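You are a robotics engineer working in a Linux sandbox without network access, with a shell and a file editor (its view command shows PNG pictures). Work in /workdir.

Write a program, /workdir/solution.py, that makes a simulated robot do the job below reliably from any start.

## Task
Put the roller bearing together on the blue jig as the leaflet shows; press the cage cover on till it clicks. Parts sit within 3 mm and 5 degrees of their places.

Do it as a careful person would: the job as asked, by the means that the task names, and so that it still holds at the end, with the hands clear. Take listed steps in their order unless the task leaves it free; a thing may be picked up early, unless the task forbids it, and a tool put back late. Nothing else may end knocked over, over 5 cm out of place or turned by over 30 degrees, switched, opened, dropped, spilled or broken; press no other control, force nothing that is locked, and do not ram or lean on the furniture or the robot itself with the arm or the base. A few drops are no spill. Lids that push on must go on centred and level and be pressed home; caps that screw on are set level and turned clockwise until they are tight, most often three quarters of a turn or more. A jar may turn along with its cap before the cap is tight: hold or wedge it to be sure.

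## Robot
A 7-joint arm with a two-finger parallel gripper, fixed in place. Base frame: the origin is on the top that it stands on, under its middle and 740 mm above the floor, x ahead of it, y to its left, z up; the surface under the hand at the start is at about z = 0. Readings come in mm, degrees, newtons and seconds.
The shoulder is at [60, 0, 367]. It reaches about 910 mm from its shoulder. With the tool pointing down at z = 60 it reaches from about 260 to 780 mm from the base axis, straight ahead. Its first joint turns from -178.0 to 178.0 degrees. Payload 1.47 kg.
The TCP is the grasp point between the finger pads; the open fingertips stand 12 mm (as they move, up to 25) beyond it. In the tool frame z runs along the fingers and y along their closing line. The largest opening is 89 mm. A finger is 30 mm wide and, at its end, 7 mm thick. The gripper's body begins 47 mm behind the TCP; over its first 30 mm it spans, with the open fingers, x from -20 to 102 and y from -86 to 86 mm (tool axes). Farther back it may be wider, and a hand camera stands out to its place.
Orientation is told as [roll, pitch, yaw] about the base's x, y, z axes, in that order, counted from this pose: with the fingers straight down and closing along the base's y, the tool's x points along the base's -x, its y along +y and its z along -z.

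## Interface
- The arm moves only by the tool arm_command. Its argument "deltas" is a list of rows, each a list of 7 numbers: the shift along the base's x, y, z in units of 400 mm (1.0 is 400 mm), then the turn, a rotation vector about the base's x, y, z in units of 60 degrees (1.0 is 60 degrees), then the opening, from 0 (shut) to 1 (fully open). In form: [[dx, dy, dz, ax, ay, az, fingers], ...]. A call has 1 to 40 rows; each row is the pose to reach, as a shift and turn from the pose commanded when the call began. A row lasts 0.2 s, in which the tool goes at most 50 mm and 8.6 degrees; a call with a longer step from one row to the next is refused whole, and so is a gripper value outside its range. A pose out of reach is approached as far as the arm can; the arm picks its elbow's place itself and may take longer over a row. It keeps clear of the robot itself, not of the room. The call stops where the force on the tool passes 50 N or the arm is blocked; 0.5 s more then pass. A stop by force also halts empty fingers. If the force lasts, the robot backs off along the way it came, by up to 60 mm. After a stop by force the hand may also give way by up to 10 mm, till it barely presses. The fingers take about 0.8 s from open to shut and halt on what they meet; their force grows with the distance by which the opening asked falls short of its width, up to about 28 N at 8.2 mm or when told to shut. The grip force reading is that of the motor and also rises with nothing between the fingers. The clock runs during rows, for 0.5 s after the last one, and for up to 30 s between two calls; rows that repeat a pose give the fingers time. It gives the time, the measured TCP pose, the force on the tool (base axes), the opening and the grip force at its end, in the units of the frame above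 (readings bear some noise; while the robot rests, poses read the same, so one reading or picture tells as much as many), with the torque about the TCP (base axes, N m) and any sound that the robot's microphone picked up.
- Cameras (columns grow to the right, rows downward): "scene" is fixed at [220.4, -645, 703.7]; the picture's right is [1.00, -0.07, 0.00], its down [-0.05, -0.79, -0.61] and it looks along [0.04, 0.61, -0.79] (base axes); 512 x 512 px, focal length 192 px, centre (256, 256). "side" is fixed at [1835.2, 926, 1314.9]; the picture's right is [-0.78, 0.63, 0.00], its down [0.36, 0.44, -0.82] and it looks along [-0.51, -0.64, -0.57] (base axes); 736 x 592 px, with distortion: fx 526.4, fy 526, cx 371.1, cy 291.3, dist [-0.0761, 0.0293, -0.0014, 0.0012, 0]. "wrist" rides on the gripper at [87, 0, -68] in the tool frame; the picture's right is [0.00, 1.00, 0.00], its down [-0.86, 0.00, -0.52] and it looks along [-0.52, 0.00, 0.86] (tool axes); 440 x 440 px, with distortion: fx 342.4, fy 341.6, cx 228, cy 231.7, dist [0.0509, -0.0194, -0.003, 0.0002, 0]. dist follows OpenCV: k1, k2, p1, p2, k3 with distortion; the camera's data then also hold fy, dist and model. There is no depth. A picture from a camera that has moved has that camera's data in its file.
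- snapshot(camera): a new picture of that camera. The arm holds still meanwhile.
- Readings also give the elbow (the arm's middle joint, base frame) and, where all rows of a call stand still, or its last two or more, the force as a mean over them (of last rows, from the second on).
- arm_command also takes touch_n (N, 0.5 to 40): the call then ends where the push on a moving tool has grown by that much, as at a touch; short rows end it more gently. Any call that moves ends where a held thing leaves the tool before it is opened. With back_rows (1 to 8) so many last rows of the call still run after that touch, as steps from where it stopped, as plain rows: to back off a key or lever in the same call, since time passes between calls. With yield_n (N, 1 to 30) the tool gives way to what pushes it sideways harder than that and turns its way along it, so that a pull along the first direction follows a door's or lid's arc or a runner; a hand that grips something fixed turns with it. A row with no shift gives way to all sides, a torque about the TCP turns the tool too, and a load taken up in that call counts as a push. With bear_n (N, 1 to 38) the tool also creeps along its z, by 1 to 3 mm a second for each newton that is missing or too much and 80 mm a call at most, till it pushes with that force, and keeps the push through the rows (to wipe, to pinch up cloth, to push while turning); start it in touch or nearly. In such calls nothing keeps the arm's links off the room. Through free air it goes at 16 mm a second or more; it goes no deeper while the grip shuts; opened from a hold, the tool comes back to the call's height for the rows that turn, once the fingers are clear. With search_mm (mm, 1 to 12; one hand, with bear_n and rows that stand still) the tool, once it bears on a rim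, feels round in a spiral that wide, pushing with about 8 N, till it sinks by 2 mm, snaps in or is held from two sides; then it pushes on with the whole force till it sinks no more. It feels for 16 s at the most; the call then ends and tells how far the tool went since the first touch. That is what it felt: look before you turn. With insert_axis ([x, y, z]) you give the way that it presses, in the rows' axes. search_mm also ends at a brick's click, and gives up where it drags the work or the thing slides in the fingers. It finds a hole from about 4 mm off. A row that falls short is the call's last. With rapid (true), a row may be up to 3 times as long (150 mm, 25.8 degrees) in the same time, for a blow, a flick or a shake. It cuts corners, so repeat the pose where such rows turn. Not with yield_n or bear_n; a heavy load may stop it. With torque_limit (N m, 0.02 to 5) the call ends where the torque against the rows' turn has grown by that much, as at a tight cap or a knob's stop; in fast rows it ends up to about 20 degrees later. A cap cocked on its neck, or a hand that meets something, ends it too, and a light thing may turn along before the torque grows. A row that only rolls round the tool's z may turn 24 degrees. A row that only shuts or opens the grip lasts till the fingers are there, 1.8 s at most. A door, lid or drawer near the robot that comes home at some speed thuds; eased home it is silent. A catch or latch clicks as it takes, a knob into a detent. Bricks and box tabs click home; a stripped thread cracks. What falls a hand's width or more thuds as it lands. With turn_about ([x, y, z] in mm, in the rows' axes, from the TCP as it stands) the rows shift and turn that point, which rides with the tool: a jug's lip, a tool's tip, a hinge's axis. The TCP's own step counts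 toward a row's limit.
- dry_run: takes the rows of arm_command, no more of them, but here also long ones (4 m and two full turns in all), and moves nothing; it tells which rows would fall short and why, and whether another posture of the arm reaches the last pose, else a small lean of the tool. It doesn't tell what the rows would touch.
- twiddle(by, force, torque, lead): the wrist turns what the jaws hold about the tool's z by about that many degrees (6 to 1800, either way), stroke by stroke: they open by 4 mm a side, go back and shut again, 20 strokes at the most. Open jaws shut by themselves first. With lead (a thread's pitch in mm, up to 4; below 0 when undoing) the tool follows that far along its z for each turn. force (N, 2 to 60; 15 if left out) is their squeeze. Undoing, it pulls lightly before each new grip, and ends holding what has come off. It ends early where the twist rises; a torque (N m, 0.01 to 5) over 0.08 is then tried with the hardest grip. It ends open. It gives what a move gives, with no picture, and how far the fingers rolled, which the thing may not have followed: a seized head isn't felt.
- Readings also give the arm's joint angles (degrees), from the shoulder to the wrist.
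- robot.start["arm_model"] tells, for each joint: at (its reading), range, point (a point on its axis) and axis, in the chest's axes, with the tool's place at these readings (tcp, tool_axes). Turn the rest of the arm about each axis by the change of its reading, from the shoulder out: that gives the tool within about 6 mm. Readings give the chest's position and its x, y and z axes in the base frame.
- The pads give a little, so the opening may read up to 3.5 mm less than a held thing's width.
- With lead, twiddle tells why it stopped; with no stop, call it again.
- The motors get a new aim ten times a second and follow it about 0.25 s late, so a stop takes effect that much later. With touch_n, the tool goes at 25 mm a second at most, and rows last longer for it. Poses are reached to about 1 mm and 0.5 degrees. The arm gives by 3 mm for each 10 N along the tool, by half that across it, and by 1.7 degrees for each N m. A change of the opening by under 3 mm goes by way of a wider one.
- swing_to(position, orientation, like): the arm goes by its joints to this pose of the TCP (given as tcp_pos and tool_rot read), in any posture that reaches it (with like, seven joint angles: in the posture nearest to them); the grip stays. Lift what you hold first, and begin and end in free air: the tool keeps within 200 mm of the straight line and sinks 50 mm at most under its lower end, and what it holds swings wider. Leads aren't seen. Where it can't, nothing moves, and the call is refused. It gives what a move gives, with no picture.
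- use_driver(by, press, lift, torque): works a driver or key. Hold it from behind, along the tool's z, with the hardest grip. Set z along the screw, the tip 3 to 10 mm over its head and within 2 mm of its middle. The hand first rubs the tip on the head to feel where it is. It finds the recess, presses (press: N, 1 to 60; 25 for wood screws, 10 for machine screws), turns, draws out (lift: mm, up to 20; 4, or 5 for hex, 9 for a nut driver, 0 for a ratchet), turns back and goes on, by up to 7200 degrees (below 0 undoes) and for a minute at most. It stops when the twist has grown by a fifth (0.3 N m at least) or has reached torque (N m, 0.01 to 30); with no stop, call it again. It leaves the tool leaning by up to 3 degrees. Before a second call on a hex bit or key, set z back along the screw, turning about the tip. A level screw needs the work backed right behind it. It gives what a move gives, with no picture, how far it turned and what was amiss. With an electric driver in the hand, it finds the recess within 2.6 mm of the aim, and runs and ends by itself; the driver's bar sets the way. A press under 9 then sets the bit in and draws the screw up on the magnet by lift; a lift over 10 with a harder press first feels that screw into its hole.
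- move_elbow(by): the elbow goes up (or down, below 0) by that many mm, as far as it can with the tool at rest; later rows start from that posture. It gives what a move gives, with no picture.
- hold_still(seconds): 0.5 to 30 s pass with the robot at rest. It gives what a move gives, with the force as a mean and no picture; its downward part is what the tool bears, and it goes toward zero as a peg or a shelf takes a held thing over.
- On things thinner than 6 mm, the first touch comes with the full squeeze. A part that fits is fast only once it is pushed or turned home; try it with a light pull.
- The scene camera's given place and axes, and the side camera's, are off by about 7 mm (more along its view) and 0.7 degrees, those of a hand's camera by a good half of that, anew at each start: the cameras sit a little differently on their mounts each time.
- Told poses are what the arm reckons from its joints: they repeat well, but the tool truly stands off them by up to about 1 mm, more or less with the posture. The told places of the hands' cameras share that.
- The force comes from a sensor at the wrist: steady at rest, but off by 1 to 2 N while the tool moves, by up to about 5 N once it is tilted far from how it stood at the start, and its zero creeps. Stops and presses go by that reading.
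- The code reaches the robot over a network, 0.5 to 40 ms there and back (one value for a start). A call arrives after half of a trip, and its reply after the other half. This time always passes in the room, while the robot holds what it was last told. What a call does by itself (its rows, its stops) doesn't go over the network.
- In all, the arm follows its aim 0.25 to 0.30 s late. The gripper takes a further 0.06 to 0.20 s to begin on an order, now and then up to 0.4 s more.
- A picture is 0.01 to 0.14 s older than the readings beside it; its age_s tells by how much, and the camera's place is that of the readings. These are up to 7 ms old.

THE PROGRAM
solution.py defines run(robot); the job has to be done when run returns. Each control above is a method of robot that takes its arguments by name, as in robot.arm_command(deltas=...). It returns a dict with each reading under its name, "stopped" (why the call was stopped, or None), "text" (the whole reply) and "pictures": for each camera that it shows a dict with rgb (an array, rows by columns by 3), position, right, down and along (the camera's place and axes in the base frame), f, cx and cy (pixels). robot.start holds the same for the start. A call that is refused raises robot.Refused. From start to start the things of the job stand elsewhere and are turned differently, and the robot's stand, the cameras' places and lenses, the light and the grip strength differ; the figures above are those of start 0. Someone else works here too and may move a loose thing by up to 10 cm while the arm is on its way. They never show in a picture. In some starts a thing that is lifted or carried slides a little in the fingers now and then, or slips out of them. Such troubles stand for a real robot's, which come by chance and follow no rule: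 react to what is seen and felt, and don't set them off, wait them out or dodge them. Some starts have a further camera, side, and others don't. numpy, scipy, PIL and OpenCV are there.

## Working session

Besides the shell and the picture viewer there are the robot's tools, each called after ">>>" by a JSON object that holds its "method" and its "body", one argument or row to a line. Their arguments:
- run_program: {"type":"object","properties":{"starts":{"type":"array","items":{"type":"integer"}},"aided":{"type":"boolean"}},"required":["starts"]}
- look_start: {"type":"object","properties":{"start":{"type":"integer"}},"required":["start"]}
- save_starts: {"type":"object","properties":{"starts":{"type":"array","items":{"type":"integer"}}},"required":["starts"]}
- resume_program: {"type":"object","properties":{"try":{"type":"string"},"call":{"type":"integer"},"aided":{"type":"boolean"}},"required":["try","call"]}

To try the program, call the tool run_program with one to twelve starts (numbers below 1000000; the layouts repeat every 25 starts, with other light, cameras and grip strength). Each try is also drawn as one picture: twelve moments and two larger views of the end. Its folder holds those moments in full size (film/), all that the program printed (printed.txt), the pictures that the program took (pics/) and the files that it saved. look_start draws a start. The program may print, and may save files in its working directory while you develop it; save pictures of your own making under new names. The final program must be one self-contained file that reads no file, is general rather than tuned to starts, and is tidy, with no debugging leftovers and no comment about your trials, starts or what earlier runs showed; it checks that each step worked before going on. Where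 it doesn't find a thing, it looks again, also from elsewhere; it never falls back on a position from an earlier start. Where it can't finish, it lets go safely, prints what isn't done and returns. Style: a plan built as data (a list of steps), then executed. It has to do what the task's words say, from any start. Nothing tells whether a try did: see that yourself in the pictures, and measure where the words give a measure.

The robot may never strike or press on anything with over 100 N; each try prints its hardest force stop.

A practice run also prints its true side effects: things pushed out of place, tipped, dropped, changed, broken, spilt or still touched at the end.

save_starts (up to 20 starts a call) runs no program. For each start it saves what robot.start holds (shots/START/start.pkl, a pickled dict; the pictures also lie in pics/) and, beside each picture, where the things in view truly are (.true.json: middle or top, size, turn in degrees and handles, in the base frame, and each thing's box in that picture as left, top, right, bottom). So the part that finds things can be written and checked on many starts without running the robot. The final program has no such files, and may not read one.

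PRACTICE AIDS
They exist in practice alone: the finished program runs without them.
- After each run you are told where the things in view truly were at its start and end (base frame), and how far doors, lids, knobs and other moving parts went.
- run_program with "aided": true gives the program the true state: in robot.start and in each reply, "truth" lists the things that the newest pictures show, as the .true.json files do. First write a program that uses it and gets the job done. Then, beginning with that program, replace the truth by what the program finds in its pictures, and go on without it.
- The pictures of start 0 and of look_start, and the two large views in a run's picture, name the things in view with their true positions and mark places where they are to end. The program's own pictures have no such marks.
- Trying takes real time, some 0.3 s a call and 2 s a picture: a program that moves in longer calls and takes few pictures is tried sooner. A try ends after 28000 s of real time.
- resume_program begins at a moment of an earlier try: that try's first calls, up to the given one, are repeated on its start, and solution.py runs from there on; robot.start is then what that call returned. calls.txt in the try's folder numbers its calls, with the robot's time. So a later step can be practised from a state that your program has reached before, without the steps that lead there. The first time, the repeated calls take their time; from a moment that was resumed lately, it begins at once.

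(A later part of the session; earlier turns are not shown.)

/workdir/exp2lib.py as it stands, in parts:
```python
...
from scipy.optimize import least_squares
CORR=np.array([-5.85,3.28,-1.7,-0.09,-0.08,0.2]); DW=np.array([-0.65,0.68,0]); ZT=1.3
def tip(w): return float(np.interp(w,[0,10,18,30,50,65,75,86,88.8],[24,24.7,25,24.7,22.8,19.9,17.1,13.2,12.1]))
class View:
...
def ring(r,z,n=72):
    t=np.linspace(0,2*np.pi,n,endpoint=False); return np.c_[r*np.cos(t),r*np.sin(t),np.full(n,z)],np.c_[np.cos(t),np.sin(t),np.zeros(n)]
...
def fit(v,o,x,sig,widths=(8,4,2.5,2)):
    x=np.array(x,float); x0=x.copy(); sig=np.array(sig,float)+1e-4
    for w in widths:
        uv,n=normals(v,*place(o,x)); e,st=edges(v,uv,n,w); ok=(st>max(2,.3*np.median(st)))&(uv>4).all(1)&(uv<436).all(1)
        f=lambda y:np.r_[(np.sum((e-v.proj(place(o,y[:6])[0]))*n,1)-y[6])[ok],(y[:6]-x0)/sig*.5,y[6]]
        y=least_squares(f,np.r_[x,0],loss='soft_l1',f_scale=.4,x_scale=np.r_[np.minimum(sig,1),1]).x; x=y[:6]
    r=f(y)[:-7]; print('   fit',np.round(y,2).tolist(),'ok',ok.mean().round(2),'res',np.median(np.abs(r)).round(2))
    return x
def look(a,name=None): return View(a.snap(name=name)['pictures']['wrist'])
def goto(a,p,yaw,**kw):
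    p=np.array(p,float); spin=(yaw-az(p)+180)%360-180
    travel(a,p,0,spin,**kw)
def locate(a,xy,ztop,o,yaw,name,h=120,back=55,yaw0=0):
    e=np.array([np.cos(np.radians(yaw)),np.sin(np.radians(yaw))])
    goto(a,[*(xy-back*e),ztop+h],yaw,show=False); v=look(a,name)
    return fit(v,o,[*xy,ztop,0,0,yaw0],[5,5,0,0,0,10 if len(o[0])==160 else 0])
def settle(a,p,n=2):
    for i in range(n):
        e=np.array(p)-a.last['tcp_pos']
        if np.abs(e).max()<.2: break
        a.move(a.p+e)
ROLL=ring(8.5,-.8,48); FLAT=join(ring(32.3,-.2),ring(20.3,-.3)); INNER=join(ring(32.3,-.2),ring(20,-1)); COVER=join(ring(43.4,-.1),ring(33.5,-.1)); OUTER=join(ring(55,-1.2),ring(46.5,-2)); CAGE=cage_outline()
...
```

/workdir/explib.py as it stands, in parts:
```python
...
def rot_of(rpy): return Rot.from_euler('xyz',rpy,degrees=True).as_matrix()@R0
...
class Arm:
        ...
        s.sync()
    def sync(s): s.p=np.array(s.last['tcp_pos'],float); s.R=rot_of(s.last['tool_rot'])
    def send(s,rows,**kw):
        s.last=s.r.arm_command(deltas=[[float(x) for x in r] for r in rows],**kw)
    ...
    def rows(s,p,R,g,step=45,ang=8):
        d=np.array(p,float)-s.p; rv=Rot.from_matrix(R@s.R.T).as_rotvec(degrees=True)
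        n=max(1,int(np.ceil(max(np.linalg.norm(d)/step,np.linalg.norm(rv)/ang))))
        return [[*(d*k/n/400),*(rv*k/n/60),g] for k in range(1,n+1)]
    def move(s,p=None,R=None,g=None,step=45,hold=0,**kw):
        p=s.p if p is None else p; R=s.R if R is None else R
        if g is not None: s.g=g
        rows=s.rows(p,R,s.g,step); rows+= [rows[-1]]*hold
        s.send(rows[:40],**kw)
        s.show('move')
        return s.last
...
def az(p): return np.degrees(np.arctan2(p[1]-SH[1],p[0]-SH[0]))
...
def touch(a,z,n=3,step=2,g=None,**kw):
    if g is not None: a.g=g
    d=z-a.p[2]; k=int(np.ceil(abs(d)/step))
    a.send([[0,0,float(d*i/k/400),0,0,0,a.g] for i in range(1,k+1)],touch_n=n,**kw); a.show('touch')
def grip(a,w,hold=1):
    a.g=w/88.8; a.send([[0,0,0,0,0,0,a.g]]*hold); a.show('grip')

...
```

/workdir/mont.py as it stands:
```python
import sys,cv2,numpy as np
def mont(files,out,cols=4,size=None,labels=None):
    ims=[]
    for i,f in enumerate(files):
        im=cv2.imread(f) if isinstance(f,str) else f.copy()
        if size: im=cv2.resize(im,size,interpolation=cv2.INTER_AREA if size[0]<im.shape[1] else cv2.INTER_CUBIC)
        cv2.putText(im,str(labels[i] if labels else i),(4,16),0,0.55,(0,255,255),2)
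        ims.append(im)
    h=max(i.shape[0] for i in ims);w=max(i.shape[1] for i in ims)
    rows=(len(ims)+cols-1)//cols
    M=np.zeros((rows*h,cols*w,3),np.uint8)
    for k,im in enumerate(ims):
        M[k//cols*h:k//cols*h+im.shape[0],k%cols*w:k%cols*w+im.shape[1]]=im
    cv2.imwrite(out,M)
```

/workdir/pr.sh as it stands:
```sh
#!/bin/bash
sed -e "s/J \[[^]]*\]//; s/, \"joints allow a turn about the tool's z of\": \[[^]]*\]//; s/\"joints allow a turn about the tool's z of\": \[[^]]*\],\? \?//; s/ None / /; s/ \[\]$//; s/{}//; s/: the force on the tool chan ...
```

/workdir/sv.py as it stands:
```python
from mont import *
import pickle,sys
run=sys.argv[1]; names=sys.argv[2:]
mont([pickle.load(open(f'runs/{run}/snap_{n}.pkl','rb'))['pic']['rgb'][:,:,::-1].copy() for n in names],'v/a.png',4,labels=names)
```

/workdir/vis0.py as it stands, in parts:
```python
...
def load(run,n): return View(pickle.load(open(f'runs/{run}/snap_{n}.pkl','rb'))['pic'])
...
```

View /workdir/v/a.png

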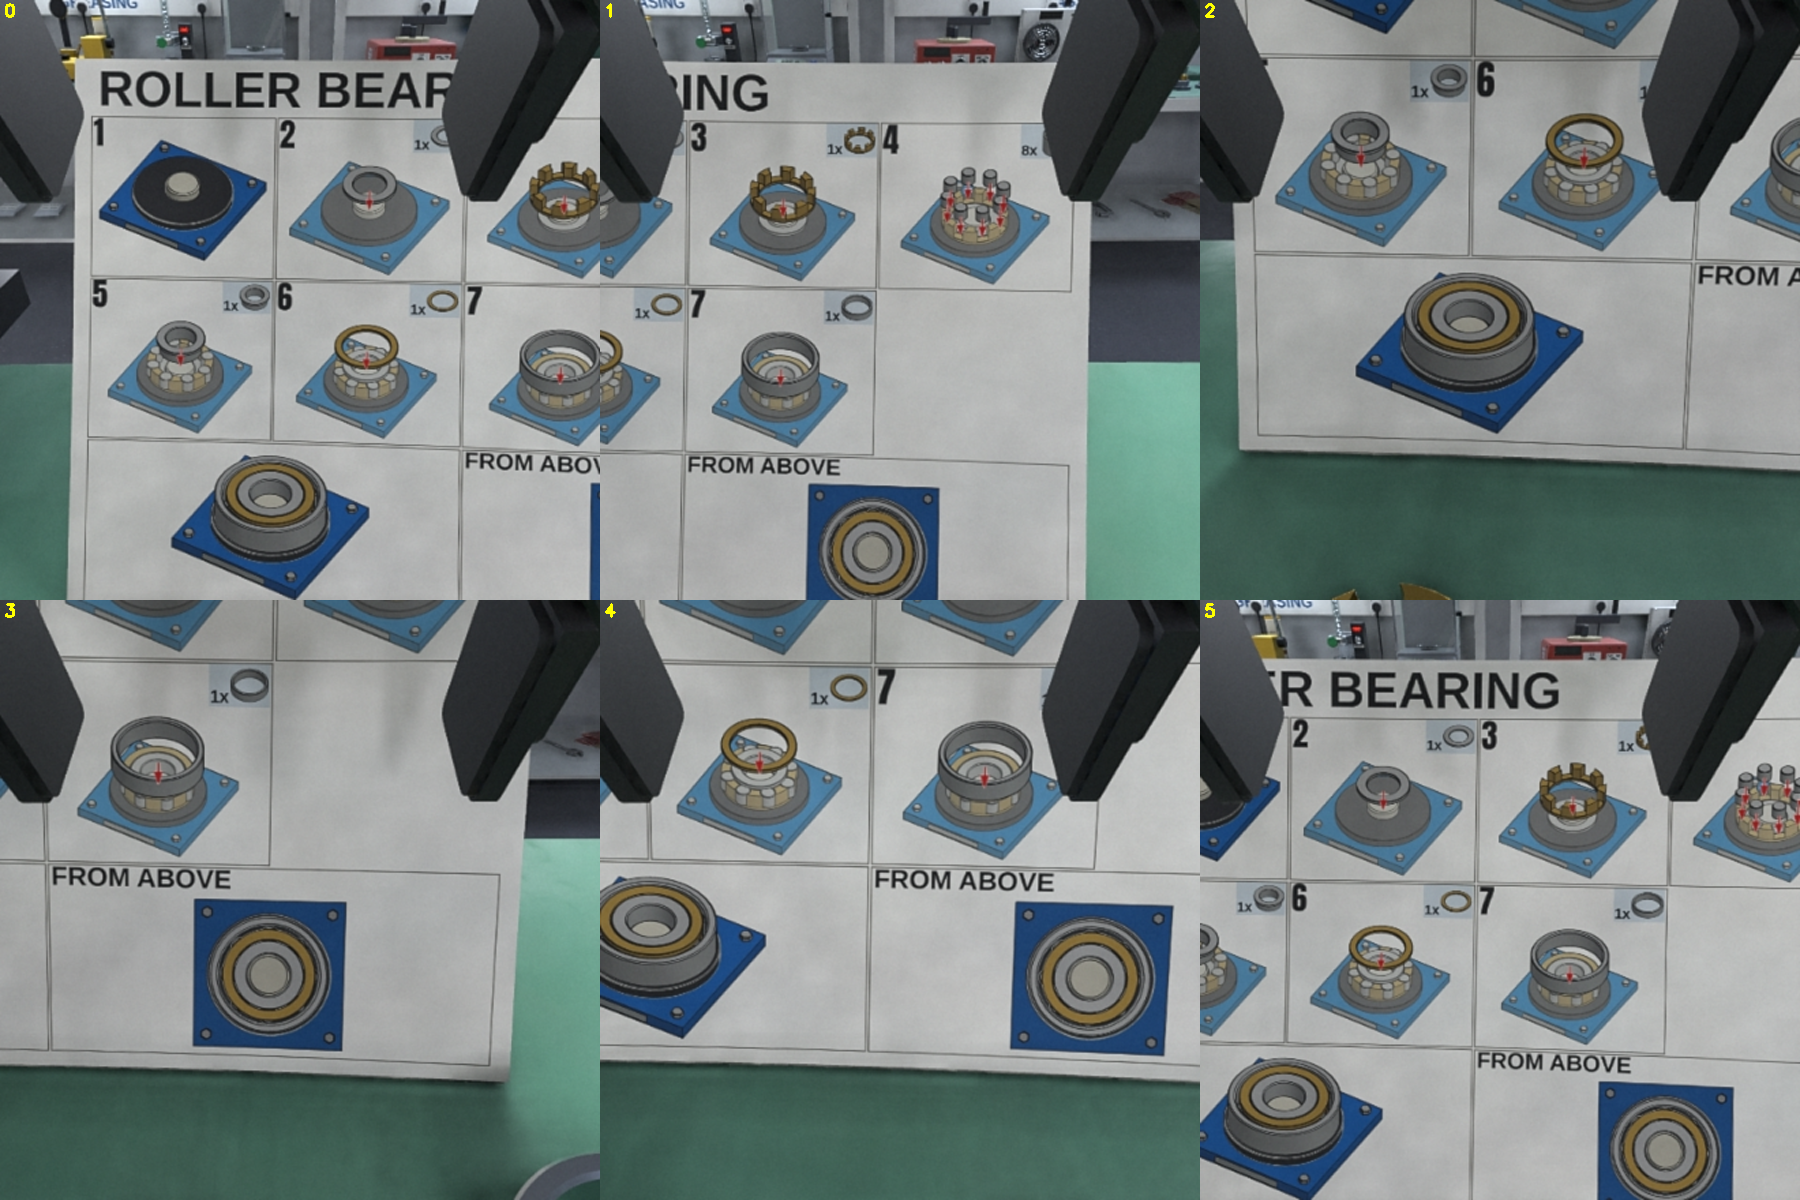

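```bash
cd /workdir; python3 - <<'E'
import pickle,cv2,numpy as np
from mont import mont
L=lambda n:cv2.rotate(pickle.load(open(f'runs/003_start1/snap_{n}.pkl','rb'))['pic']['rgb'][:,:,::-1].copy(),cv2.ROTATE_180)
a=L(5)[210:340,135:265]; b=L(3)[100:230,210:340]; c=L(4)[60:190,50:180]
mont([a,b,c],'v/a.png',3,size=(650,650))
E
```

```text
(no output)
```

View /workdir/v/a.png

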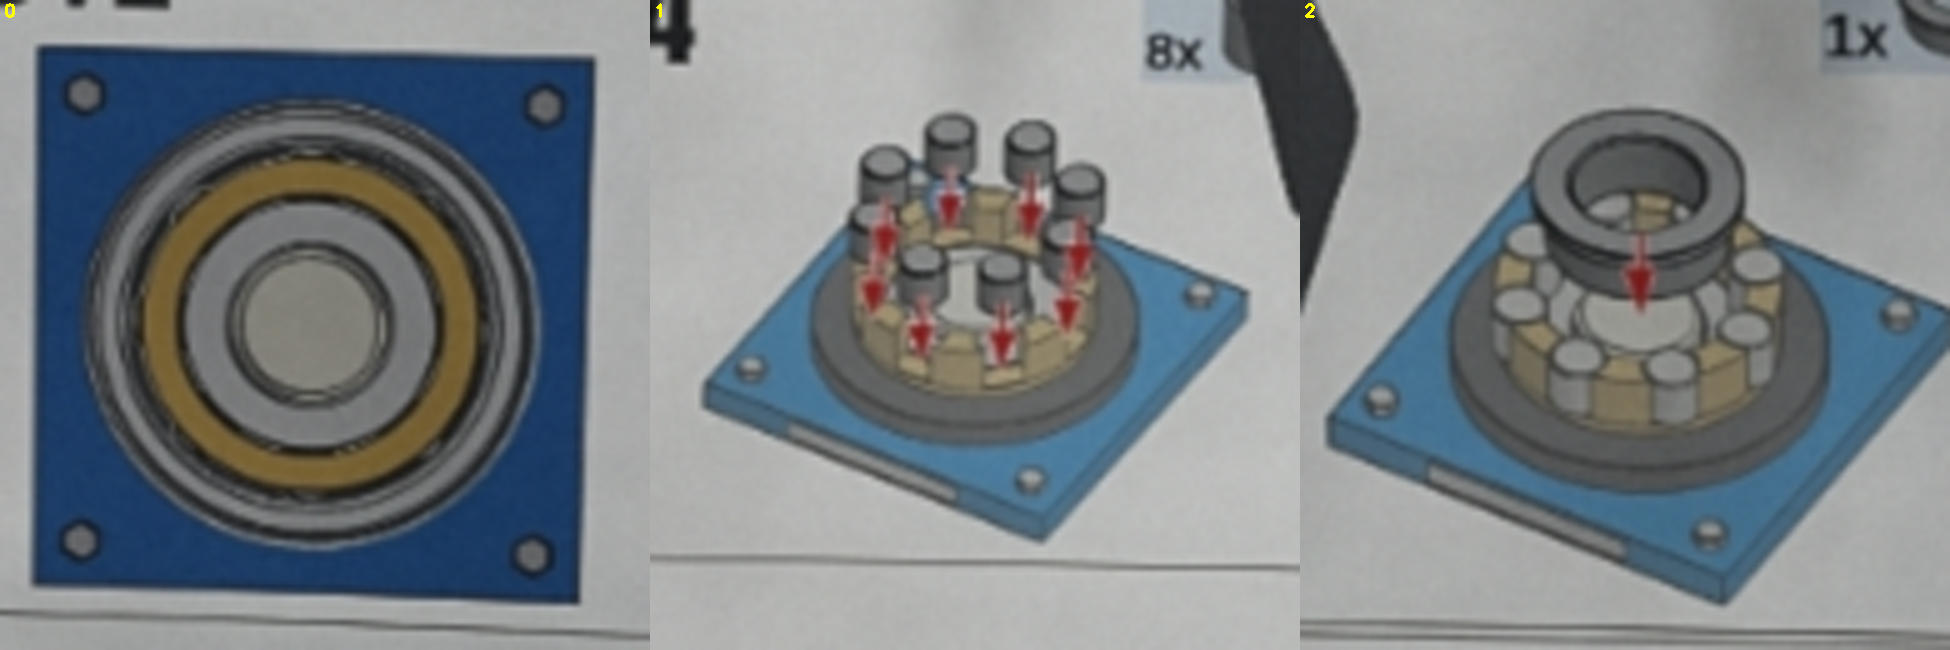

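```bash
cd /workdir; cat > chk1.py <<'E'
exec(open('explib.py').read()); exec(open('exp2lib.py').read())
import glob
np.set_printoptions(precision=2,suppress=True,linewidth=200)
# told camera vs told tcp
for run in ['008_start1','008_start26','009_start1','006_start10']:
    A=[];b=[];Q=[]
    for f in sorted(glob.glob(f'runs/{run}/snap_*.pkl')):
        d=pickle.load(open(f,'rb')); pic=d['pic']
        if pic['rgb'].shape[0]!=440: continue
        R=rot_of(d['rot']); A.append(np.c_[R,np.eye(3)]); b.append(np.array(pic['position'])-d['tcp']); Q.append(d['tcp'])
    x=np.linalg.lstsq(np.vstack(A+[np.c_[np.eye(3),np.zeros((3,3))]*.05]),np.r_[np.concatenate(b),np.array([86.55,0,-68.1])*.05],rcond=None)[0]
    print(run,x,'res',np.std([bb-a@x for a,bb in zip(A,b)],0))
def L(n): return pickle.load(open(f'runs/009_start1/snap_{n}.pkl','rb'))
for n,o,zt in [('flat3',FLAT,-tip(65)+4.3),('flat4',FLAT,-tip(65)+4.3),('flat5',FLAT,-tip(65)+4.3),('cage4',CAGE,-tip(86)+14),('cage5',CAGE,-tip(86)+14),('cage6',CAGE,-tip(86)+14)]:
    d=L(n); v=View(d['pic']); R=rot_of(d['rot']); yaw=np.degrees(np.arctan2(R[1,0],R[0,0]))
    x=fit(v,o,[*d['tcp'][:2],d['tcp'][2]+zt,0,0,yaw],[5,5,5,2,2,5*(o is CAGE)])
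    print(n,'in tool',R.T@(x[:3]-d['tcp']),'expected z',-zt)
for n in ['flat7','cage8','cage9']:
    v=View(L(n)['pic']); print(n); fit(v,ring(57.5,0),[*J,ZD,0,0,0],[5,5,0,0,0,0]); fit(v,ring(18.3,0),[*J,ZD+11,0,0,0],[5,5,0,0,0,0])
E
python3 chk1.py; python3 sv.py 009_start1 flat3 flat5 flat7 cage3 cage4 cage6 cage8 cage9
```

```text
008_start1 [ 86.49   0.03 -67.59   0.61  -0.74   0.61] res [0.14 0.18 0.16]
008_start26 [ 86.63  -0.04 -67.79  -0.43  -0.88   0.33] res [0.15 0.15 0.15]
009_start1 [ 85.01  -1.51 -68.23   2.3   -2.2   -0.09] res [0.15 0.16 0.16]
006_start10 [ 86.48   0.12 -67.57  -0.57   0.27   0.53] res [0.19 0.18 0.19]
   fit [618.28, -261.1, 28.29, -0.16, 0.88, 1.0, -1.07] ok 0.82 res 0.29
flat3 in tool [ 1.48  1.31 11.41] expected z 15.599999999999998
   fit [618.94, -261.61, 77.71, -0.43, 4.56, 1.0, -0.26] ok 0.43 res 0.29
flat4 in tool [ 2.44  1.53 11.79] expected z 15.599999999999998
   fit [451.63, -243.24, 45.53, -0.29, 0.56, 1.0, -0.27] ok 0.83 res 0.53
flat5 in tool [ 0.53  1.52 12.58] expected z 15.599999999999998
   fit [328.07, -107.31, 25.49, -0.11, -0.0, 6.94, 0.51] ok 0.98 res 0.22
cage4 in tool [ 0.22  2.04 -2.4 ] expected z -0.8000000000000007
   fit [328.23, -107.29, 85.31, -0.16, 0.04, 6.91, 0.5] ok 0.94 res 0.27
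cage5 in tool [ 0.44  1.56 -2.51] expected z -0.8000000000000007
   fit [452.2, -243.35, 55.45, -0.15, -0.07, -0.06, 0.45] ok 0.95 res 0.28
cage6 in tool [ 1.    1.65 -2.55] expected z -0.8000000000000007
flat7
   fit [452.22, -242.32, 23.3, -0.0, -0.0, 0.0, 1.8] ok 0.75 res 0.11
   fit [452.74, -242.1, 34.3, 0.0, 0.0, 0.0, 1.85] ok 0.35 res 0.13
cage8
   fit [452.41, -242.2, 23.3, 0.0, -0.0, -0.0, 1.81] ok 0.58 res 0.12
   fit [452.49, -241.37, 34.3, -0.0, 0.0, 0.0, 1.35] ok 0.88 res 0.4
cage9
   fit [452.5, -242.52, 23.3, -0.0, 0.0, -0.0, 1.65] ok 0.69 res 0.09
   fit [453.28, -241.92, 34.3, -0.0, 0.0, 0.0, 1.08] ok 0.85 res 0.39
```

View /workdir/v/a.png

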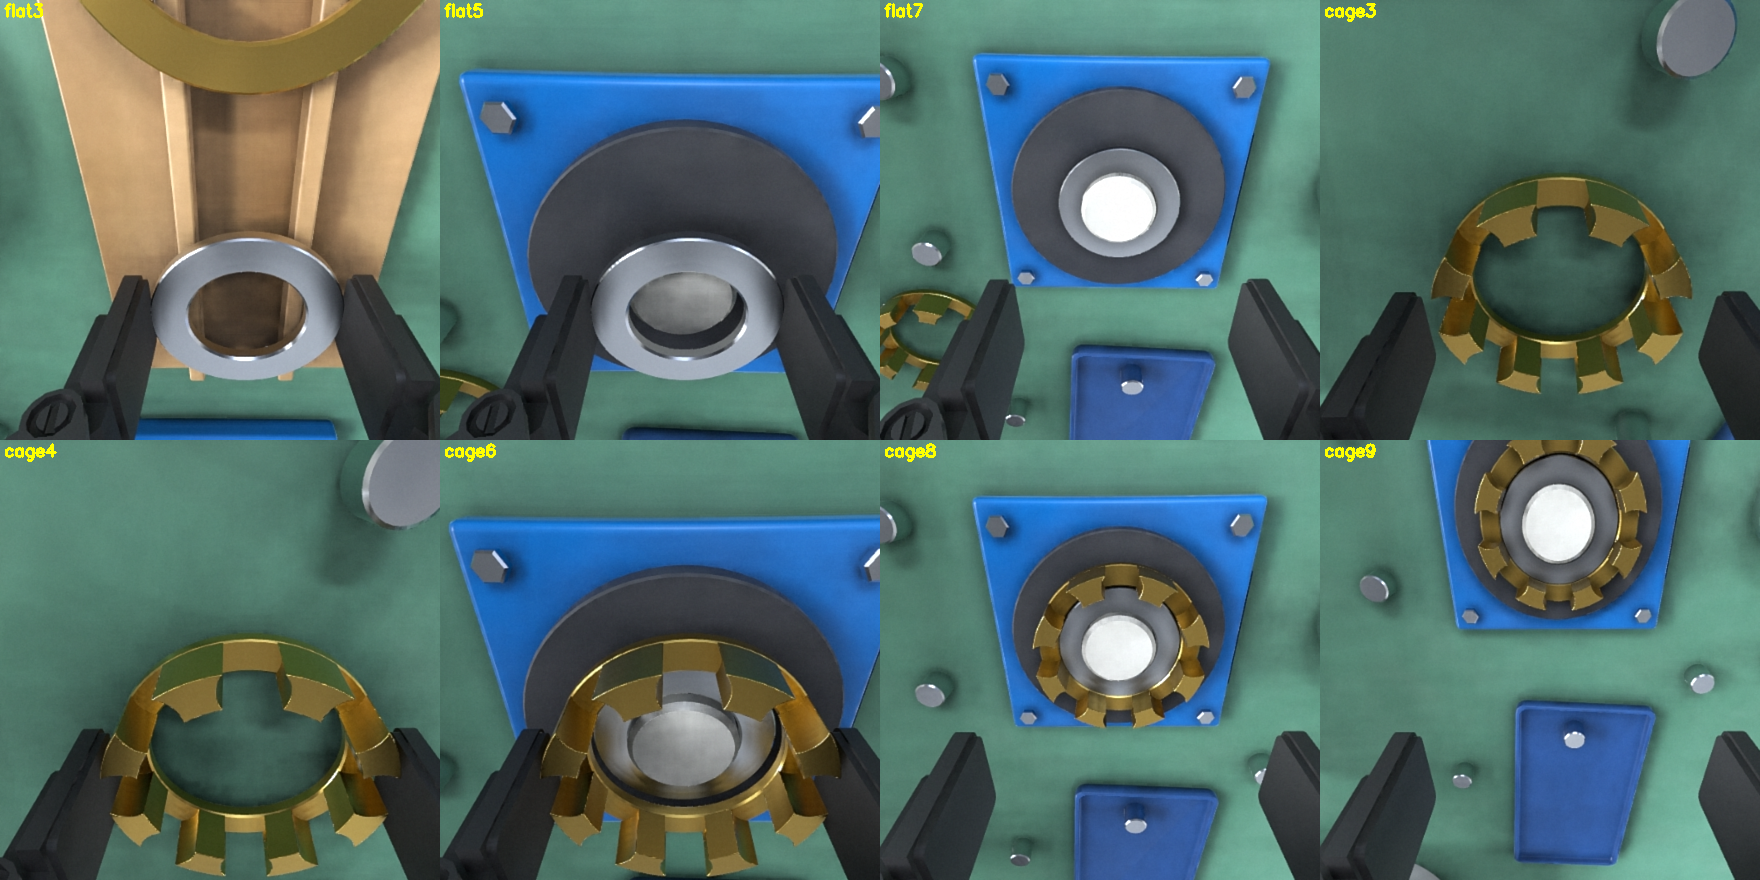

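```bash
cd /workdir; python3 - <<'E'
import json,glob
seen=[]
for f in glob.glob('shots/1/**/*.true.json',recursive=True):
    for t in json.load(open(f)) if isinstance(json.load(open(f)),list) else json.load(open(f)).get('things',[]):
        print(t)
E
python3 - <<'E'
import pickle,glob
S=set()
for f in glob.glob('/workdir/runs/00[3489]_start1/snap_*.pkl'):
    for t in pickle.load(open(f,'rb'))['truth'] or []:
        if 'oller' in str(t): S.add(str({k:v for k,v in t.items() if 'box' not in k}))
for s in S: print(s)
E
```

```text
{'name': 'flat steel ring', 'centre': [614.0, -258.0, 21.0], 'size': [65.0, 65.0, 5.0], 'yaw': 1.0, 'tilt': 0, 'foot_top_z': [18.0, 23.0], 'box': [77, 247, 136, 294]}
{'name': 'pronged cage', 'centre': [325.0, -104.0, 11.0], 'size': [87.0, 87.0, 22.0], 'yaw': -83.0, 'tilt': 0, 'foot_top_z': [0.0, 22.0], 'box': [198, -1, 284, 25]}
{'name': 'ribbed inner ring', 'centre': [458.0, -386.0, 11.0], 'size': [65.0, 65.0, 22.0], 'yaw': 164.0, 'tilt': 0, 'foot_top_z': [0.0, 22.0]}
{'name': 'large outer ring', 'centre': [672.0, -107.0, 14.0], 'size': [110.0, 110.0, 27.0], 'yaw': -66.0, 'tilt': 0, 'foot_top_z': [0.0, 27.0], 'box': [192, 263, 280, 340]}
{'name': 'bearing roller', 'centre': [410.0, -123.0, 9.0], 'size': [18.0, 18.0, 17.0], 'yaw': -40.0, 'tilt': 0, 'foot_top_z': [0.0, 17.0], 'box': [208, 69, 228, 92]}
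{'name': 'bearing roller', 'centre': [509.0, -126.0, 9.0], 'size': [18.0, 18.0, 17.0], 'yaw': -179.0, 'tilt': 0, 'foot_top_z': [0.0, 17.0], 'box': [209, 172, 226, 194]}
{'name': 'cage cover', 'centre': [729.0, -256.0, 20.0], 'size': [87.0, 87.0, 5.0], 'yaw': 1.0, 'tilt': 0, 'foot_top_z': [18.0, 23.0], 'box': [107, 314, 157, 362]}
{'name': 'leaflet', 'centre': [453.0, 92.0, 133.0], 'size': [420.0, 193.0, 265.0], 'yaw': -2.0, 'tilt': 0, 'foot_top_z': [0.0, 265.0], 'box': [309, -3, 463, 353]}
{'name': 'ring rest', 'centre': [679.0, -257.0, 9.0], 'size': [220.0, 100.0, 18.0], 'yaw': 1.0, 'tilt': 0, 'foot_top_z': [0.0, 18.0], 'box': [57, 229, 169, 365]}
{'name': 'shallow tray', 'centre': [201.0, -259.0, 6.0], 'size': [220.0, 115.0, 11.0], 'yaw': -3.0, 'tilt': 0, 'foot_top_z': [0.0, 11.0]}
{'name': 'flat steel ring', 'centre': [614.0, -258.0, 21.0], 'size': [65.0, 65.0, 5.0], 'yaw': 1.0, 'tilt': 0, 'foot_top_z': [18.0, 23.0], 'box': [204, 324, 217, 328]}
{'name': 'pronged cage', 'centre': [325.0, -104.0, 11.0], 'size': [87.0, 87.0, 22.0], 'yaw': -83.0, 'tilt': 0, 'foot_top_z': [0.0, 22.0], 'box': [205, 307, 221, 316]}
{'name': 'ribbed inner ring', 'centre': [458.0, -386.0, 11.0], 'size': [65.0, 65.0, 22.0], 'yaw': 164.0, 'tilt': 0, 'foot_top_z': [0.0, 22.0], 'box': [169, 322, 181, 329]}
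{'name': 'large outer ring', 'centre': [672.0, -107.0, 14.0], 'size': [110.0, 110.0, 27.0], 'yaw': -66.0, 'tilt': 0, 'foot_top_z': [0.0, 27.0], 'box': [231, 320, 253, 331]}
{'name': 'bearing roller', 'centre': [410.0, -123.0, 9.0], 'size': [18.0, 18.0, 17.0], 'yaw': -40.0, 'tilt': 0, 'foot_top_z': [0.0, 17.0]}
{'name': 'bearing roller', 'centre': [509.0, -126.0, 9.0], 'size': [18.0, 18.0, 17.0], 'yaw': -179.0, 'tilt': 0, 'foot_top_z': [0.0, 17.0]}
{'name': 'cage cover', 'centre': [729.0, -256.0, 20.0], 'size': [87.0, 87.0, 5.0], 'yaw': 1.0, 'tilt': 0, 'foot_top_z': [18.0, 23.0], 'box': [212, 328, 230, 334]}
{'name': 'leaflet', 'centre': [453.0, 92.0, 133.0], 'size': [420.0, 193.0, 265.0], 'yaw': -2.0, 'tilt': 0, 'foot_top_z': [0.0, 265.0], 'box': [224, 259, 290, 324]}
{'name': 'ring rest', 'centre': [679.0, -257.0, 9.0], 'size': [220.0, 100.0, 18.0], 'yaw': 1.0, 'tilt': 0, 'foot_top_z': [0.0, 18.0], 'box': [198, 326, 236, 340]}
{'name': 'shallow tray', 'centre': [201.0, -259.0, 6.0], 'size': [220.0, 115.0, 11.0], 'yaw': -3.0, 'tilt': 0, 'foot_top_z': [0.0, 11.0], 'box': [162, 306, 194, 318]}
{'name': 'flat steel ring', 'centre': [614.0, -258.0, 21.0], 'size': [65.0, 65.0, 5.0], 'yaw': 1.0, 'tilt': 0, 'foot_top_z': [18.0, 23.0], 'box': [145, 283, 155, 289]}
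{'name': 'pronged cage', 'centre': [325.0, -104.0, 11.0], 'size': [87.0, 87.0, 22.0], 'yaw': -83.0, 'tilt': 0, 'foot_top_z': [0.0, 22.0], 'box': [150, 256, 162, 264]}
{'name': 'ribbed inner ring', 'centre': [458.0, -386.0, 11.0], 'size': [65.0, 65.0, 22.0], 'yaw': 164.0, 'tilt': 0, 'foot_top_z': [0.0, 22.0], 'box': [120, 278, 130, 286]}
{'name': 'large outer ring', 'centre': [672.0, -107.0, 14.0], 'size': [110.0, 110.0, 27.0], 'yaw': -66.0, 'tilt': 0, 'foot_top_z': [0.0, 27.0], 'box': [166, 276, 182, 289]}
{'name': 'bearing roller', 'centre': [410.0, -123.0, 9.0], 'size': [18.0, 18.0, 17.0], 'yaw': -40.0, 'tilt': 0, 'foot_top_z': [0.0, 17.0]}
{'name': 'bearing roller', 'centre': [509.0, -126.0, 9.0], 'size': [18.0, 18.0, 17.0], 'yaw': -179.0, 'tilt': 0, 'foot_top_z': [0.0, 17.0]}
{'name': 'cage cover', 'centre': [729.0, -256.0, 20.0], 'size': [87.0, 87.0, 5.0], 'yaw': 1.0, 'tilt': 0, 'foot_top_z': [18.0, 23.0], 'box': [150, 290, 163, 300]}
{'name': 'leaflet', 'centre': [453.0, 92.0, 133.0], 'size': [420.0, 193.0, 265.0], 'yaw': -2.0, 'tilt': 0, 'foot_top_z': [0.0, 265.0], 'box': [165, 218, 209, 278]}
{'name': 'ring rest', 'centre': [679.0, -257.0, 9.0], 'size': [220.0, 100.0, 18.0], 'yaw': 1.0, 'tilt': 0, 'foot_top_z': [0.0, 18.0], 'box': [142, 282, 168, 305]}
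{'name': 'shallow tray', 'centre': [201.0, -259.0, 6.0], 'size': [220.0, 115.0, 11.0], 'yaw': -3.0, 'tilt': 0, 'foot_top_z': [0.0, 11.0], 'box': [121, 251, 143, 269]}
{'name': 'bearing roller', 'centre': [285.0, -256.0, 13.0], 'size': [18.0, 18.0, 17.0], 'yaw': 45.0, 'tilt': 0, 'foot_top_z': [4.0, 21.0]}
{'name': 'bearing roller', 'centre': [509.0, -126.0, 9.0], 'size': [18.0, 18.0, 17.0], 'yaw': -179.0, 'tilt': 0, 'foot_top_z': [0.0, 17.0]}
{'name': 'bearing roller', 'centre': [228.0, -427.0, 9.0], 'size': [18.0, 18.0, 17.0], 'yaw': -42.0, 'tilt': 0, 'foot_top_z': [0.0, 17.0]}
{'name': 'bearing roller', 'centre': [354.0, -408.0, 9.0], 'size': [18.0, 18.0, 17.0], 'yaw': -173.0, 'tilt': 0, 'foot_top_z': [0.0, 17.0]}
{'name': 'bearing roller', 'centre': [337.0, -350.0, 9.0], 'size': [18.0, 18.0, 17.0], 'yaw': -146.0, 'tilt': 0, 'foot_top_z': [0.0, 17.0]}
{'name': 'bearing roller', 'centre': [232.0, -155.0, 9.0], 'size': [18.0, 18.0, 17.0], 'yaw': -114.0, 'tilt': 0, 'foot_top_z': [0.0, 17.0]}
{'name': 'bearing roller', 'centre': [410.0, -123.0, 9.0], 'size': [18.0, 18.0, 17.0], 'yaw': -40.0, 'tilt': 0, 'foot_top_z': [0.0, 17.0]}
{'name': 'bearing roller', 'centre': [579.0, -388.0, 9.0], 'size': [18.0, 18.0, 17.0], 'yaw': 137.0, 'tilt': 0, 'foot_top_z': [0.0, 17.0]}
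```

```bash
cd /workdir; sed -i 's/DW=np.array(\[-0.65,0.68,0\])/DW=np.array([0.61,-0.74,0.6])/' exp2lib.py
python3 - <<'E'
s=open('explib.py').read()
s=s.replace("""            s.p=np.array(s.last['tcp_pos'],float)
            if any""","""            t=np.array(s.last['tcp_pos'],float); d=np.array(rows[-1][:3])
            if 'as far along' in str(s.last['stopped']) and d.any(): d/=np.linalg.norm(d); s.p=s.p+d*(d@(t-s.p))
            else: s.p=t
            if any""")
open('explib.py','w').write(s)
E
cat > body.py <<'E'
def body(robot):
    a=Arm(robot)
    grip(a,0); goto(a,[*J,90],0); touch(a,50,n=2,step=3); zpost=a.last['tcp_pos'][2]-tip(0); print('post top',zpost)
    a.move(a.p+[0,0,50],g=34/88.8)
    zd=zpost-11; zt=zd-22
    RS=[(410,-123,0),(509,-126,0),(285,-256,4),(228,-427,0),(354,-408,0),(337,-350,0),(232,-155,0),(579,-388,0)]
    offs=[(0,0),(1,0),(0,1),(0,-1),(-1.5,0),(0,1.7),(0,-1.7),(2.2,0)]
    for k,(x,y,z0) in enumerate(RS):
        th=45*k; yaw=(th+90-az(J)+90)%180-90+az(J)
        top=zt+z0+17; py=az((x,y))
        xx=locate(a,np.array([x,y],float),top,ROLL,py,f'r{k}a',h=80,back=20)
        zg=top-8+tip(17)
        goto(a,[*xx[:2],zg+15],py,g=34/88.8); touch(a,zg); settle(a,[*xx[:2],zg]); grip(a,0)
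        a.move(a.p+[0,0,60],hold=2)
        er=np.array([np.cos(np.radians(th)),np.sin(np.radians(th))]); et=np.array([-er[1],er[0]])
        goto(a,[*(J+37.5*er),a.p[2]],yaw); 
        v=look(a,f'r{k}b'); t=a.last['tcp_pos']
        h=fit(v,ROLL,[*t[:2],t[2]-tip(17)+8,0,0,0],[3,3,0,0,0,0]); print('in hand',np.round(a.R.T@(h[:3]-t),2))
        c=fit(v,CAGE,[*J,zd+22,0,0,0],[2,2,0,0,0,3])
        th+=c[5]; er=np.array([np.cos(np.radians(th)),np.sin(np.radians(th))]); et=np.array([-er[1],er[0]])
        p=c[:2]+37.5*er+offs[k][0]*et+offs[k][1]*er
        zs=zd+22-8+tip(17)
        a.move([*p,zs+20]); settle(a,[*p,zs+20],3); look(a,f'r{k}c')
        touch(a,zs-2,n=4); print('ROLLER',k,offs[k],'short by',a.last['tcp_pos'][2]-zs); look(a,f'r{k}d')
        grip(a,24); a.move(a.p+[0,0,60]); look(a,f'r{k}e')
E
cat explib.py exp2lib.py body.py > solution.py
```

```text
(no output)
```

>>> {"method": "resume_program", "body": {
  "try": "009_start1",
  "call": 45,
  "aided": true
}}

```text
start 1: the program ran to its end; ended at 202 s after 162 calls; force stops 0; side effects: none; picture: runs/010_start1/film.png
truly, at the start (base frame, mm): flat steel ring middle [614.0, -258.0, 21.0], turned 1.0 degrees; pronged cage middle [325.0, -104.0, 11.0], turned -83.0 degrees; ribbed inner ring middle [458.0, -386.0, 11.0], turned 164.0 degrees; large outer ring middle [672.0, -107.0, 14.0], turned -66.0 degrees; bearing roller middle [410.0, -123.0, 9.0], turned -40.0 degrees; bearing roller middle [509.0, -126.0, 9.0], turned -179.0 degrees; cage cover middle [729.0, -256.0, 20.0], turned 1.0 degrees; leaflet middle [453.0, 92.0, 133.0], turned -2.0 degrees; ring rest middle [679.0, -257.0, 9.0], turned 1.0 degrees; shallow tray middle [201.0, -259.0, 6.0], turned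 -3.0 degrees
truly, at the end (base frame, mm): flat steel ring middle [449.0, -240.0, 25.0], turned 1.0 degrees; pronged cage middle [449.0, -239.0, 33.0], turned -88.0 degrees; ribbed inner ring middle [458.0, -386.0, 11.0], turned 164.0 degrees; large outer ring middle [672.0, -107.0, 14.0], turned -66.0 degrees; bearing roller middle [423.0, -266.0, 36.0], turned -140.0 degrees; bearing roller middle [486.0, -238.0, 36.0], turned -109.0 degrees; bearing roller middle [422.0, -214.0, 36.0], turned 84.0 degrees; bearing roller middle [474.0, -212.0, 36.0], turned 151.0 degrees; bearing roller middle [450.0, -277.0, 36.0], turned -77.0 degrees; bearing roller middle [412.0, -240.0, 36.0], turned 143.0 degrees; bearing roller middle [227.0, -264.0, 13.0], turned 43.0 degrees; bearing roller middle [475.0, -264.0, 36.0], turned -145.0 degrees; cage cover middle [729.0, -256.0, 20.0], turned 1.0 degrees; ring rest middle [679.0, -257.0, 9.0], turned 1.0 degrees; shallow tray middle [201.0, -259.0, 6.0], turned -3.0 degrees; leaflet middle [453.0, 92.0, 133.0], turned -2.0 degrees
```

```bash
cd /workdir; ./pr.sh 010_start1 170 | grep -E "post|fit|hand|ROLLER|touch|grip"; python3 sv.py 010_start1 r0a r0b r0c r0d r1c r1e r2a r2c r5c r6d r7d r7e
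```

```text
grip 46.6 [396.4 -241.6 165.1] err [0.5 -0.4 0.0] [0.0 0.0 0.0] F [0.1 0.0 0.0] T [-0.01 0.01 -0.01] w 0.0 22.8  {'mean force': [0.09 -0.1 -0.02]}
touch 51.0 [450.6 -240.8 58.1] err [0.8 -0.6 0.0] [-0.0 -0.0 -0.0] F [-0.4 0.0 1.2] T [0.03 0.01 0.0] w 0.0 22.7  stopped in row 13 {}
post top 34.1
   fit [410.89 -123.99 18.1 -0.0 -0.0 0.0 0.41] ok 1.0 res 0.18
touch 56.4 [410.8 -125.0 35.1] err [-0.1 -1.0 0.0] [-0.1 0.0 -0.0] F [0.1 -0.1 0.1] T [0.0 0.01 0.01] w 34.0 0.0  
grip 59.1 [410.6 -123.6 35.2] err [0.4 -0.7 0.3] [-0.1 -0.1 -0.0] F [0.1 0.0 0.0] T [-0.01 0.01 -0.01] w 17.6 27.6  {'mean force': [0.06 -0.04 0.05]}
   fit [487.08 -238.75 77.34 0.0 -0.0 -0.0 -0.55] ok 1.0 res 0.12
in hand [-2.05  0.22 16.96]
   fit [449.23 -240.85 45.1 0.0 0.0 -0.07 0.36] ok 0.72 res 0.88
touch 69.0 [486.1 -240.9 62.5] err [0.3 -0.8 0.0] [0.2 -0.1 0.1] F [0.2 -0.2 0.3] T [0.02 -0.02 -0.01] w 17.6 27.8  stopped in row 11 {}
ROLLER 0 (0 0) short by 0.4375
grip 70.0 [485.9 -240.9 62.4] err [0.1 -0.8 -0.1] [0.2 -0.1 0.1] F [-0.1 -0.2 -0.2] T [0.02 -0.01 0.0] w 24.0 0.1  {'mean force': [-0.01 -0.12 0.16]}
   fit [509.56 -126.88 18.1 0.0 -0.0 0.0 0.39] ok 1.0 res 0.26
touch 76.9 [509.7 -128.1 35.1] err [0.1 -1.2 0.0] [-0.1 0.1 -0.1] F [0.0 0.1 0.0] T [-0.02 0.01 -0.01] w 34.0 0.1  
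grip 79.5 [509.5 -126.6 35.2] err [0.0 -0.5 0.3] [-0.1 0.1 -0.1] F [0.0 0.1 0.4] T [-0.02 0.0 -0.01] w 17.2 28.1  {'mean force': [-0.04 0.04 0.27]}
   fit [474.61 -213.49 77.64 0.0 0.0 -0.0 -0.91] ok 0.94 res 0.2
in hand [-2.05  0.2  16.96]
   fit [448.31 -241.36 45.1 -0.0 0.0 0.09 0.25] ok 0.72 res 0.69
touch 88.7 [474.0 -213.8 62.2] err [-0.2 -0.9 0.0] [0.1 0.0 0.1] F [0.0 0.0 0.4] T [0.01 0.01 0.0] w 17.2 27.3  stopped in row 12 {}
ROLLER 1 (1 0) short by 0.13750000000000284
grip 89.9 [474.0 -213.8 62.1] err [-0.2 -0.9 -0.1] [0.1 0.0 0.1] F [-0.3 -0.1 0.3] T [0.01 -0.05 0.0] w 24.0 0.0  {'mean force': [-0.09 -0.09 0.31]}
   fit [285.52 -256.74 22.1 0.0 -0.0 -0.0 0.46] ok 1.0 res 0.19
touch 95.8 [286.2 -257.5 39.5] err [0.7 -0.8 0.4] [0.1 -0.2 0.1] F [0.0 0.1 0.3] T [-0.01 0.01 0.0] w 34.0 0.0  
grip 98.6 [285.2 -256.7 39.4] err [0.2 -1.2 0.1] [0.1 -0.2 0.1] F [0.0 0.0 0.1] T [-0.01 0.0 0.0] w 0.0 21.0  {'mean force': [0.0 -0.07 0.29]}
   fit [454.47 -204.2 82.64 0.0 -0.0 0.0 -0.31] ok 0.17 res 0.72
in hand [ 4.47  0.1  16.96]
   fit [447.98 -241.43 45.1 -0.0 0.0 1.61 0.14] ok 0.79 res 0.8
touch 107.4 [447.1 -202.5 69.2] err [0.1 -0.5 0.0] [0.0 0.2 0.0] F [-0.4 -0.1 1.0] T [0.02 -0.01 0.01] w 0.0 21.1  stopped in row 9 {}
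ROLLER 2 (0 1) short by 7.137500000000003
grip 108.8 [447.1 -202.5 69.1] err [0.1 -0.5 -0.1] [0.0 0.2 0.0] F [-0.1 -0.2 0.2] T [0.02 0.0 0.01] w 24.0 0.0  {'mean force': [-0.09 0.05 0.54]}
   fit [227.71 -428.2 18.1 0.0 -0.0 0.0 0.28] ok 1.0 res 0.18
touch 115.6 [227.8 -429.1 35.5] err [0.1 -0.9 0.4] [0.3 0.0 0.1] F [-0.1 -0.2 0.1] T [0.01 -0.02 0.0] w 34.0 0.1  
grip 118.5 [226.8 -428.4 35.4] err [-0.2 -1.1 0.0] [0.4 -0.1 0.1] F [0.2 -0.1 0.2] T [0.0 0.02 0.0] w 17.6 27.7  {'mean force': [-0.03 -0.09 0.05]}
   fit [422.16 -215.88 79.04 -0.0 0.0 0.0 -0.96] ok 0.94 res 0.18
in hand [-1.93  0.31 16.96]
   fit [449.16 -242.14 45.1 -0.0 -0.0 1.17 0.28] ok 0.62 res 0.84
touch 128.1 [422.9 -217.1 78.4] err [0.1 -0.9 0.0] [-0.1 0.1 -0.1] F [-0.3 -0.1 0.9] T [0.04 -0.04 0.01] w 17.6 28.3  stopped in row 5 {}
ROLLER 3 (0 -1) short by 16.337500000000006
grip 129.1 [422.9 -217.0 78.3] err [0.1 -0.8 -0.1] [-0.1 0.1 -0.1] F [0.1 -0.2 0.2] T [0.02 0.02 0.0] w 24.0 0.0  {'mean force': [-0.06 -0.1 0.27]}
   fit [354.6 -409.17 18.1 0.0 -0.0 -0.0 0.38] ok 1.0 res 0.2
touch 136.6 [354.9 -410.0 35.2] err [0.3 -0.8 0.1] [0.1 0.2 0.2] F [0.1 -0.2 0.4] T [0.01 0.01 0.01] w 34.0 0.0  
grip 139.3 [354.6 -408.4 35.3] err [0.3 -0.5 0.2] [0.1 0.2 0.2] F [0.4 -0.3 0.5] T [0.0 0.03 0.01] w 17.2 27.4  {'mean force': [0.22 -0.19 0.4]}
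   fit [411.78 -240.19 78.24 0.0 -0.0 0.0 -0.7] ok 1.0 res 0.17
in hand [-1.51 -0.08 16.96]
   fit [450.03 -240.87 45.1 0.0 -0.0 1.31 0.63] ok 0.75 res 0.75
touch 146.9 [412.3 -240.7 77.2] err [-0.0 -1.3 0.0] [0.3 0.1 0.2] F [-0.1 -0.4 -0.3] T [-0.05 0.02 0.0] w 17.2 28.4  stopped in row 5 {}
ROLLER 4 (-1.5 0) short by 15.137500000000003
grip 147.8 [413.0 -240.1 77.1] err [0.7 -0.7 -0.1] [0.3 0.1 0.2] F [0.0 -0.1 0.2] T [0.01 -0.01 0.01] w 24.0 0.0  {'mean force': [-0.1 -0.2 -0.02]}
   fit [337.7 -350.85 18.1 0.0 -0.0 -0.0 0.45] ok 1.0 res 0.2
touch 153.8 [337.5 -351.6 35.1] err [-0.2 -0.8 0.0] [0.3 0.1 -0.1] F [0.0 -0.5 0.3] T [0.06 0.0 0.01] w 34.0 0.0  
grip 156.4 [336.8 -350.8 35.2] err [-0.3 -0.7 0.3] [0.3 0.1 -0.1] F [-0.1 -0.1 0.4] T [0.0 -0.02 0.01] w 17.2 27.9  {'mean force': [-0.06 -0.12 0.15]}
   fit [421.36 -266.77 77.54 0.0 0.0 -0.0 -0.94] ok 0.94 res 0.18
in hand [-1.89 -0.14 16.96]
   fit [449.66 -239.54 45.1 0.0 -0.0 0.92 0.43] ok 0.74 res 0.81
touch 165.2 [423.2 -267.4 62.2] err [0.1 -0.6 0.0] [0.0 -0.0 -0.2] F [0.0 0.1 0.3] T [0.01 0.03 0.01] w 17.2 27.3  stopped in row 11 {}
ROLLER 5 (0 1.7) short by 0.13750000000000284
grip 166.2 [423.2 -267.4 62.2] err [0.1 -0.6 0.0] [0.0 -0.0 -0.2] F [-0.1 0.0 0.3] T [-0.02 -0.01 0.02] w 24.0 0.0  {'mean force': [-0.13 -0.07 0.27]}
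   fit [232.9 -156.09 18.1 0.0 -0.0 0.0 0.4] ok 1.0 res 0.21
touch 172.6 [233.0 -157.0 34.9] err [0.1 -0.9 -0.2] [0.2 0.2 -0.2] F [-0.2 -0.3 0.2] T [0.04 -0.03 0.01] w 34.0 0.0  
grip 175.2 [232.9 -155.7 35.5] err [0.1 -0.0 0.7] [0.1 0.3 -0.2] F [-0.1 -0.2 0.4] T [0.02 -0.03 0.01] w 17.2 28.0  {'mean force': [-0.12 -0.12 0.4]}
   fit [448.46 -278.56 77.64 -0.0 0.0 0.0 -0.93] ok 1.0 res 0.14
in hand [-2.04  0.56 16.96]
   fit [448.69 -240.45 45.1 0.0 0.0 0.98 0.62] ok 0.74 res 0.73
touch 181.8 [448.9 -276.8 77.9] err [-0.4 -0.8 0.0] [0.0 0.2 -0.1] F [-0.6 -0.3 -0.2] T [0.01 -0.04 0.0] w 17.2 28.0  stopped in row 5 {}
ROLLER 6 (0 -1.7) short by 15.837500000000006
grip 182.8 [449.7 -276.4 77.7] err [0.4 -0.4 -0.2] [0.0 0.2 -0.1] F [0.1 -0.4 0.3] T [0.06 0.0 0.0] w 24.0 0.0  {'mean force': [-0.22 -0.26 -0.01]}
   fit [579.17 -389.03 18.1 0.0 -0.0 -0.0 0.46] ok 1.0 res 0.17
touch 188.5 [579.4 -389.8 35.1] err [0.2 -0.8 0.0] [0.1 0.1 -0.0] F [-0.1 -0.6 0.2] T [0.08 -0.01 0.0] w 34.0 0.0  
grip 191.2 [579.3 -388.2 35.2] err [0.1 0.1 0.5] [0.1 0.1 -0.0] F [-0.1 0.2 0.1] T [-0.02 -0.02 0.01] w 17.2 27.6  {'mean force': [-0.19 -0.11 0.1]}
   fit [475.31 -268.61 77.94 -0.0 0.0 0.0 -0.83] ok 0.96 res 0.18
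in hand [-2.05  0.37 16.96]
   fit [447.76 -239.68 45.1 0.0 0.0 -0.02 0.62] ok 0.78 res 0.52
touch 199.9 [476.0 -265.3 78.7] err [0.1 -1.5 0.0] [-0.0 0.1 -0.0] F [0.2 0.0 -0.1] T [0.0 0.03 0.0] w 17.2 27.9  stopped in row 5 {}
ROLLER 7 (2.2 0) short by 16.637500000000003
grip 201.1 [476.8 -264.4 78.7] err [0.9 -0.6 0.0] [-0.1 0.1 -0.0] F [0.2 -0.4 0.1] T [0.06 0.02 0.01] w 24.0 0.0  {'mean force': [-0.04 -0.07 0.03]}
```

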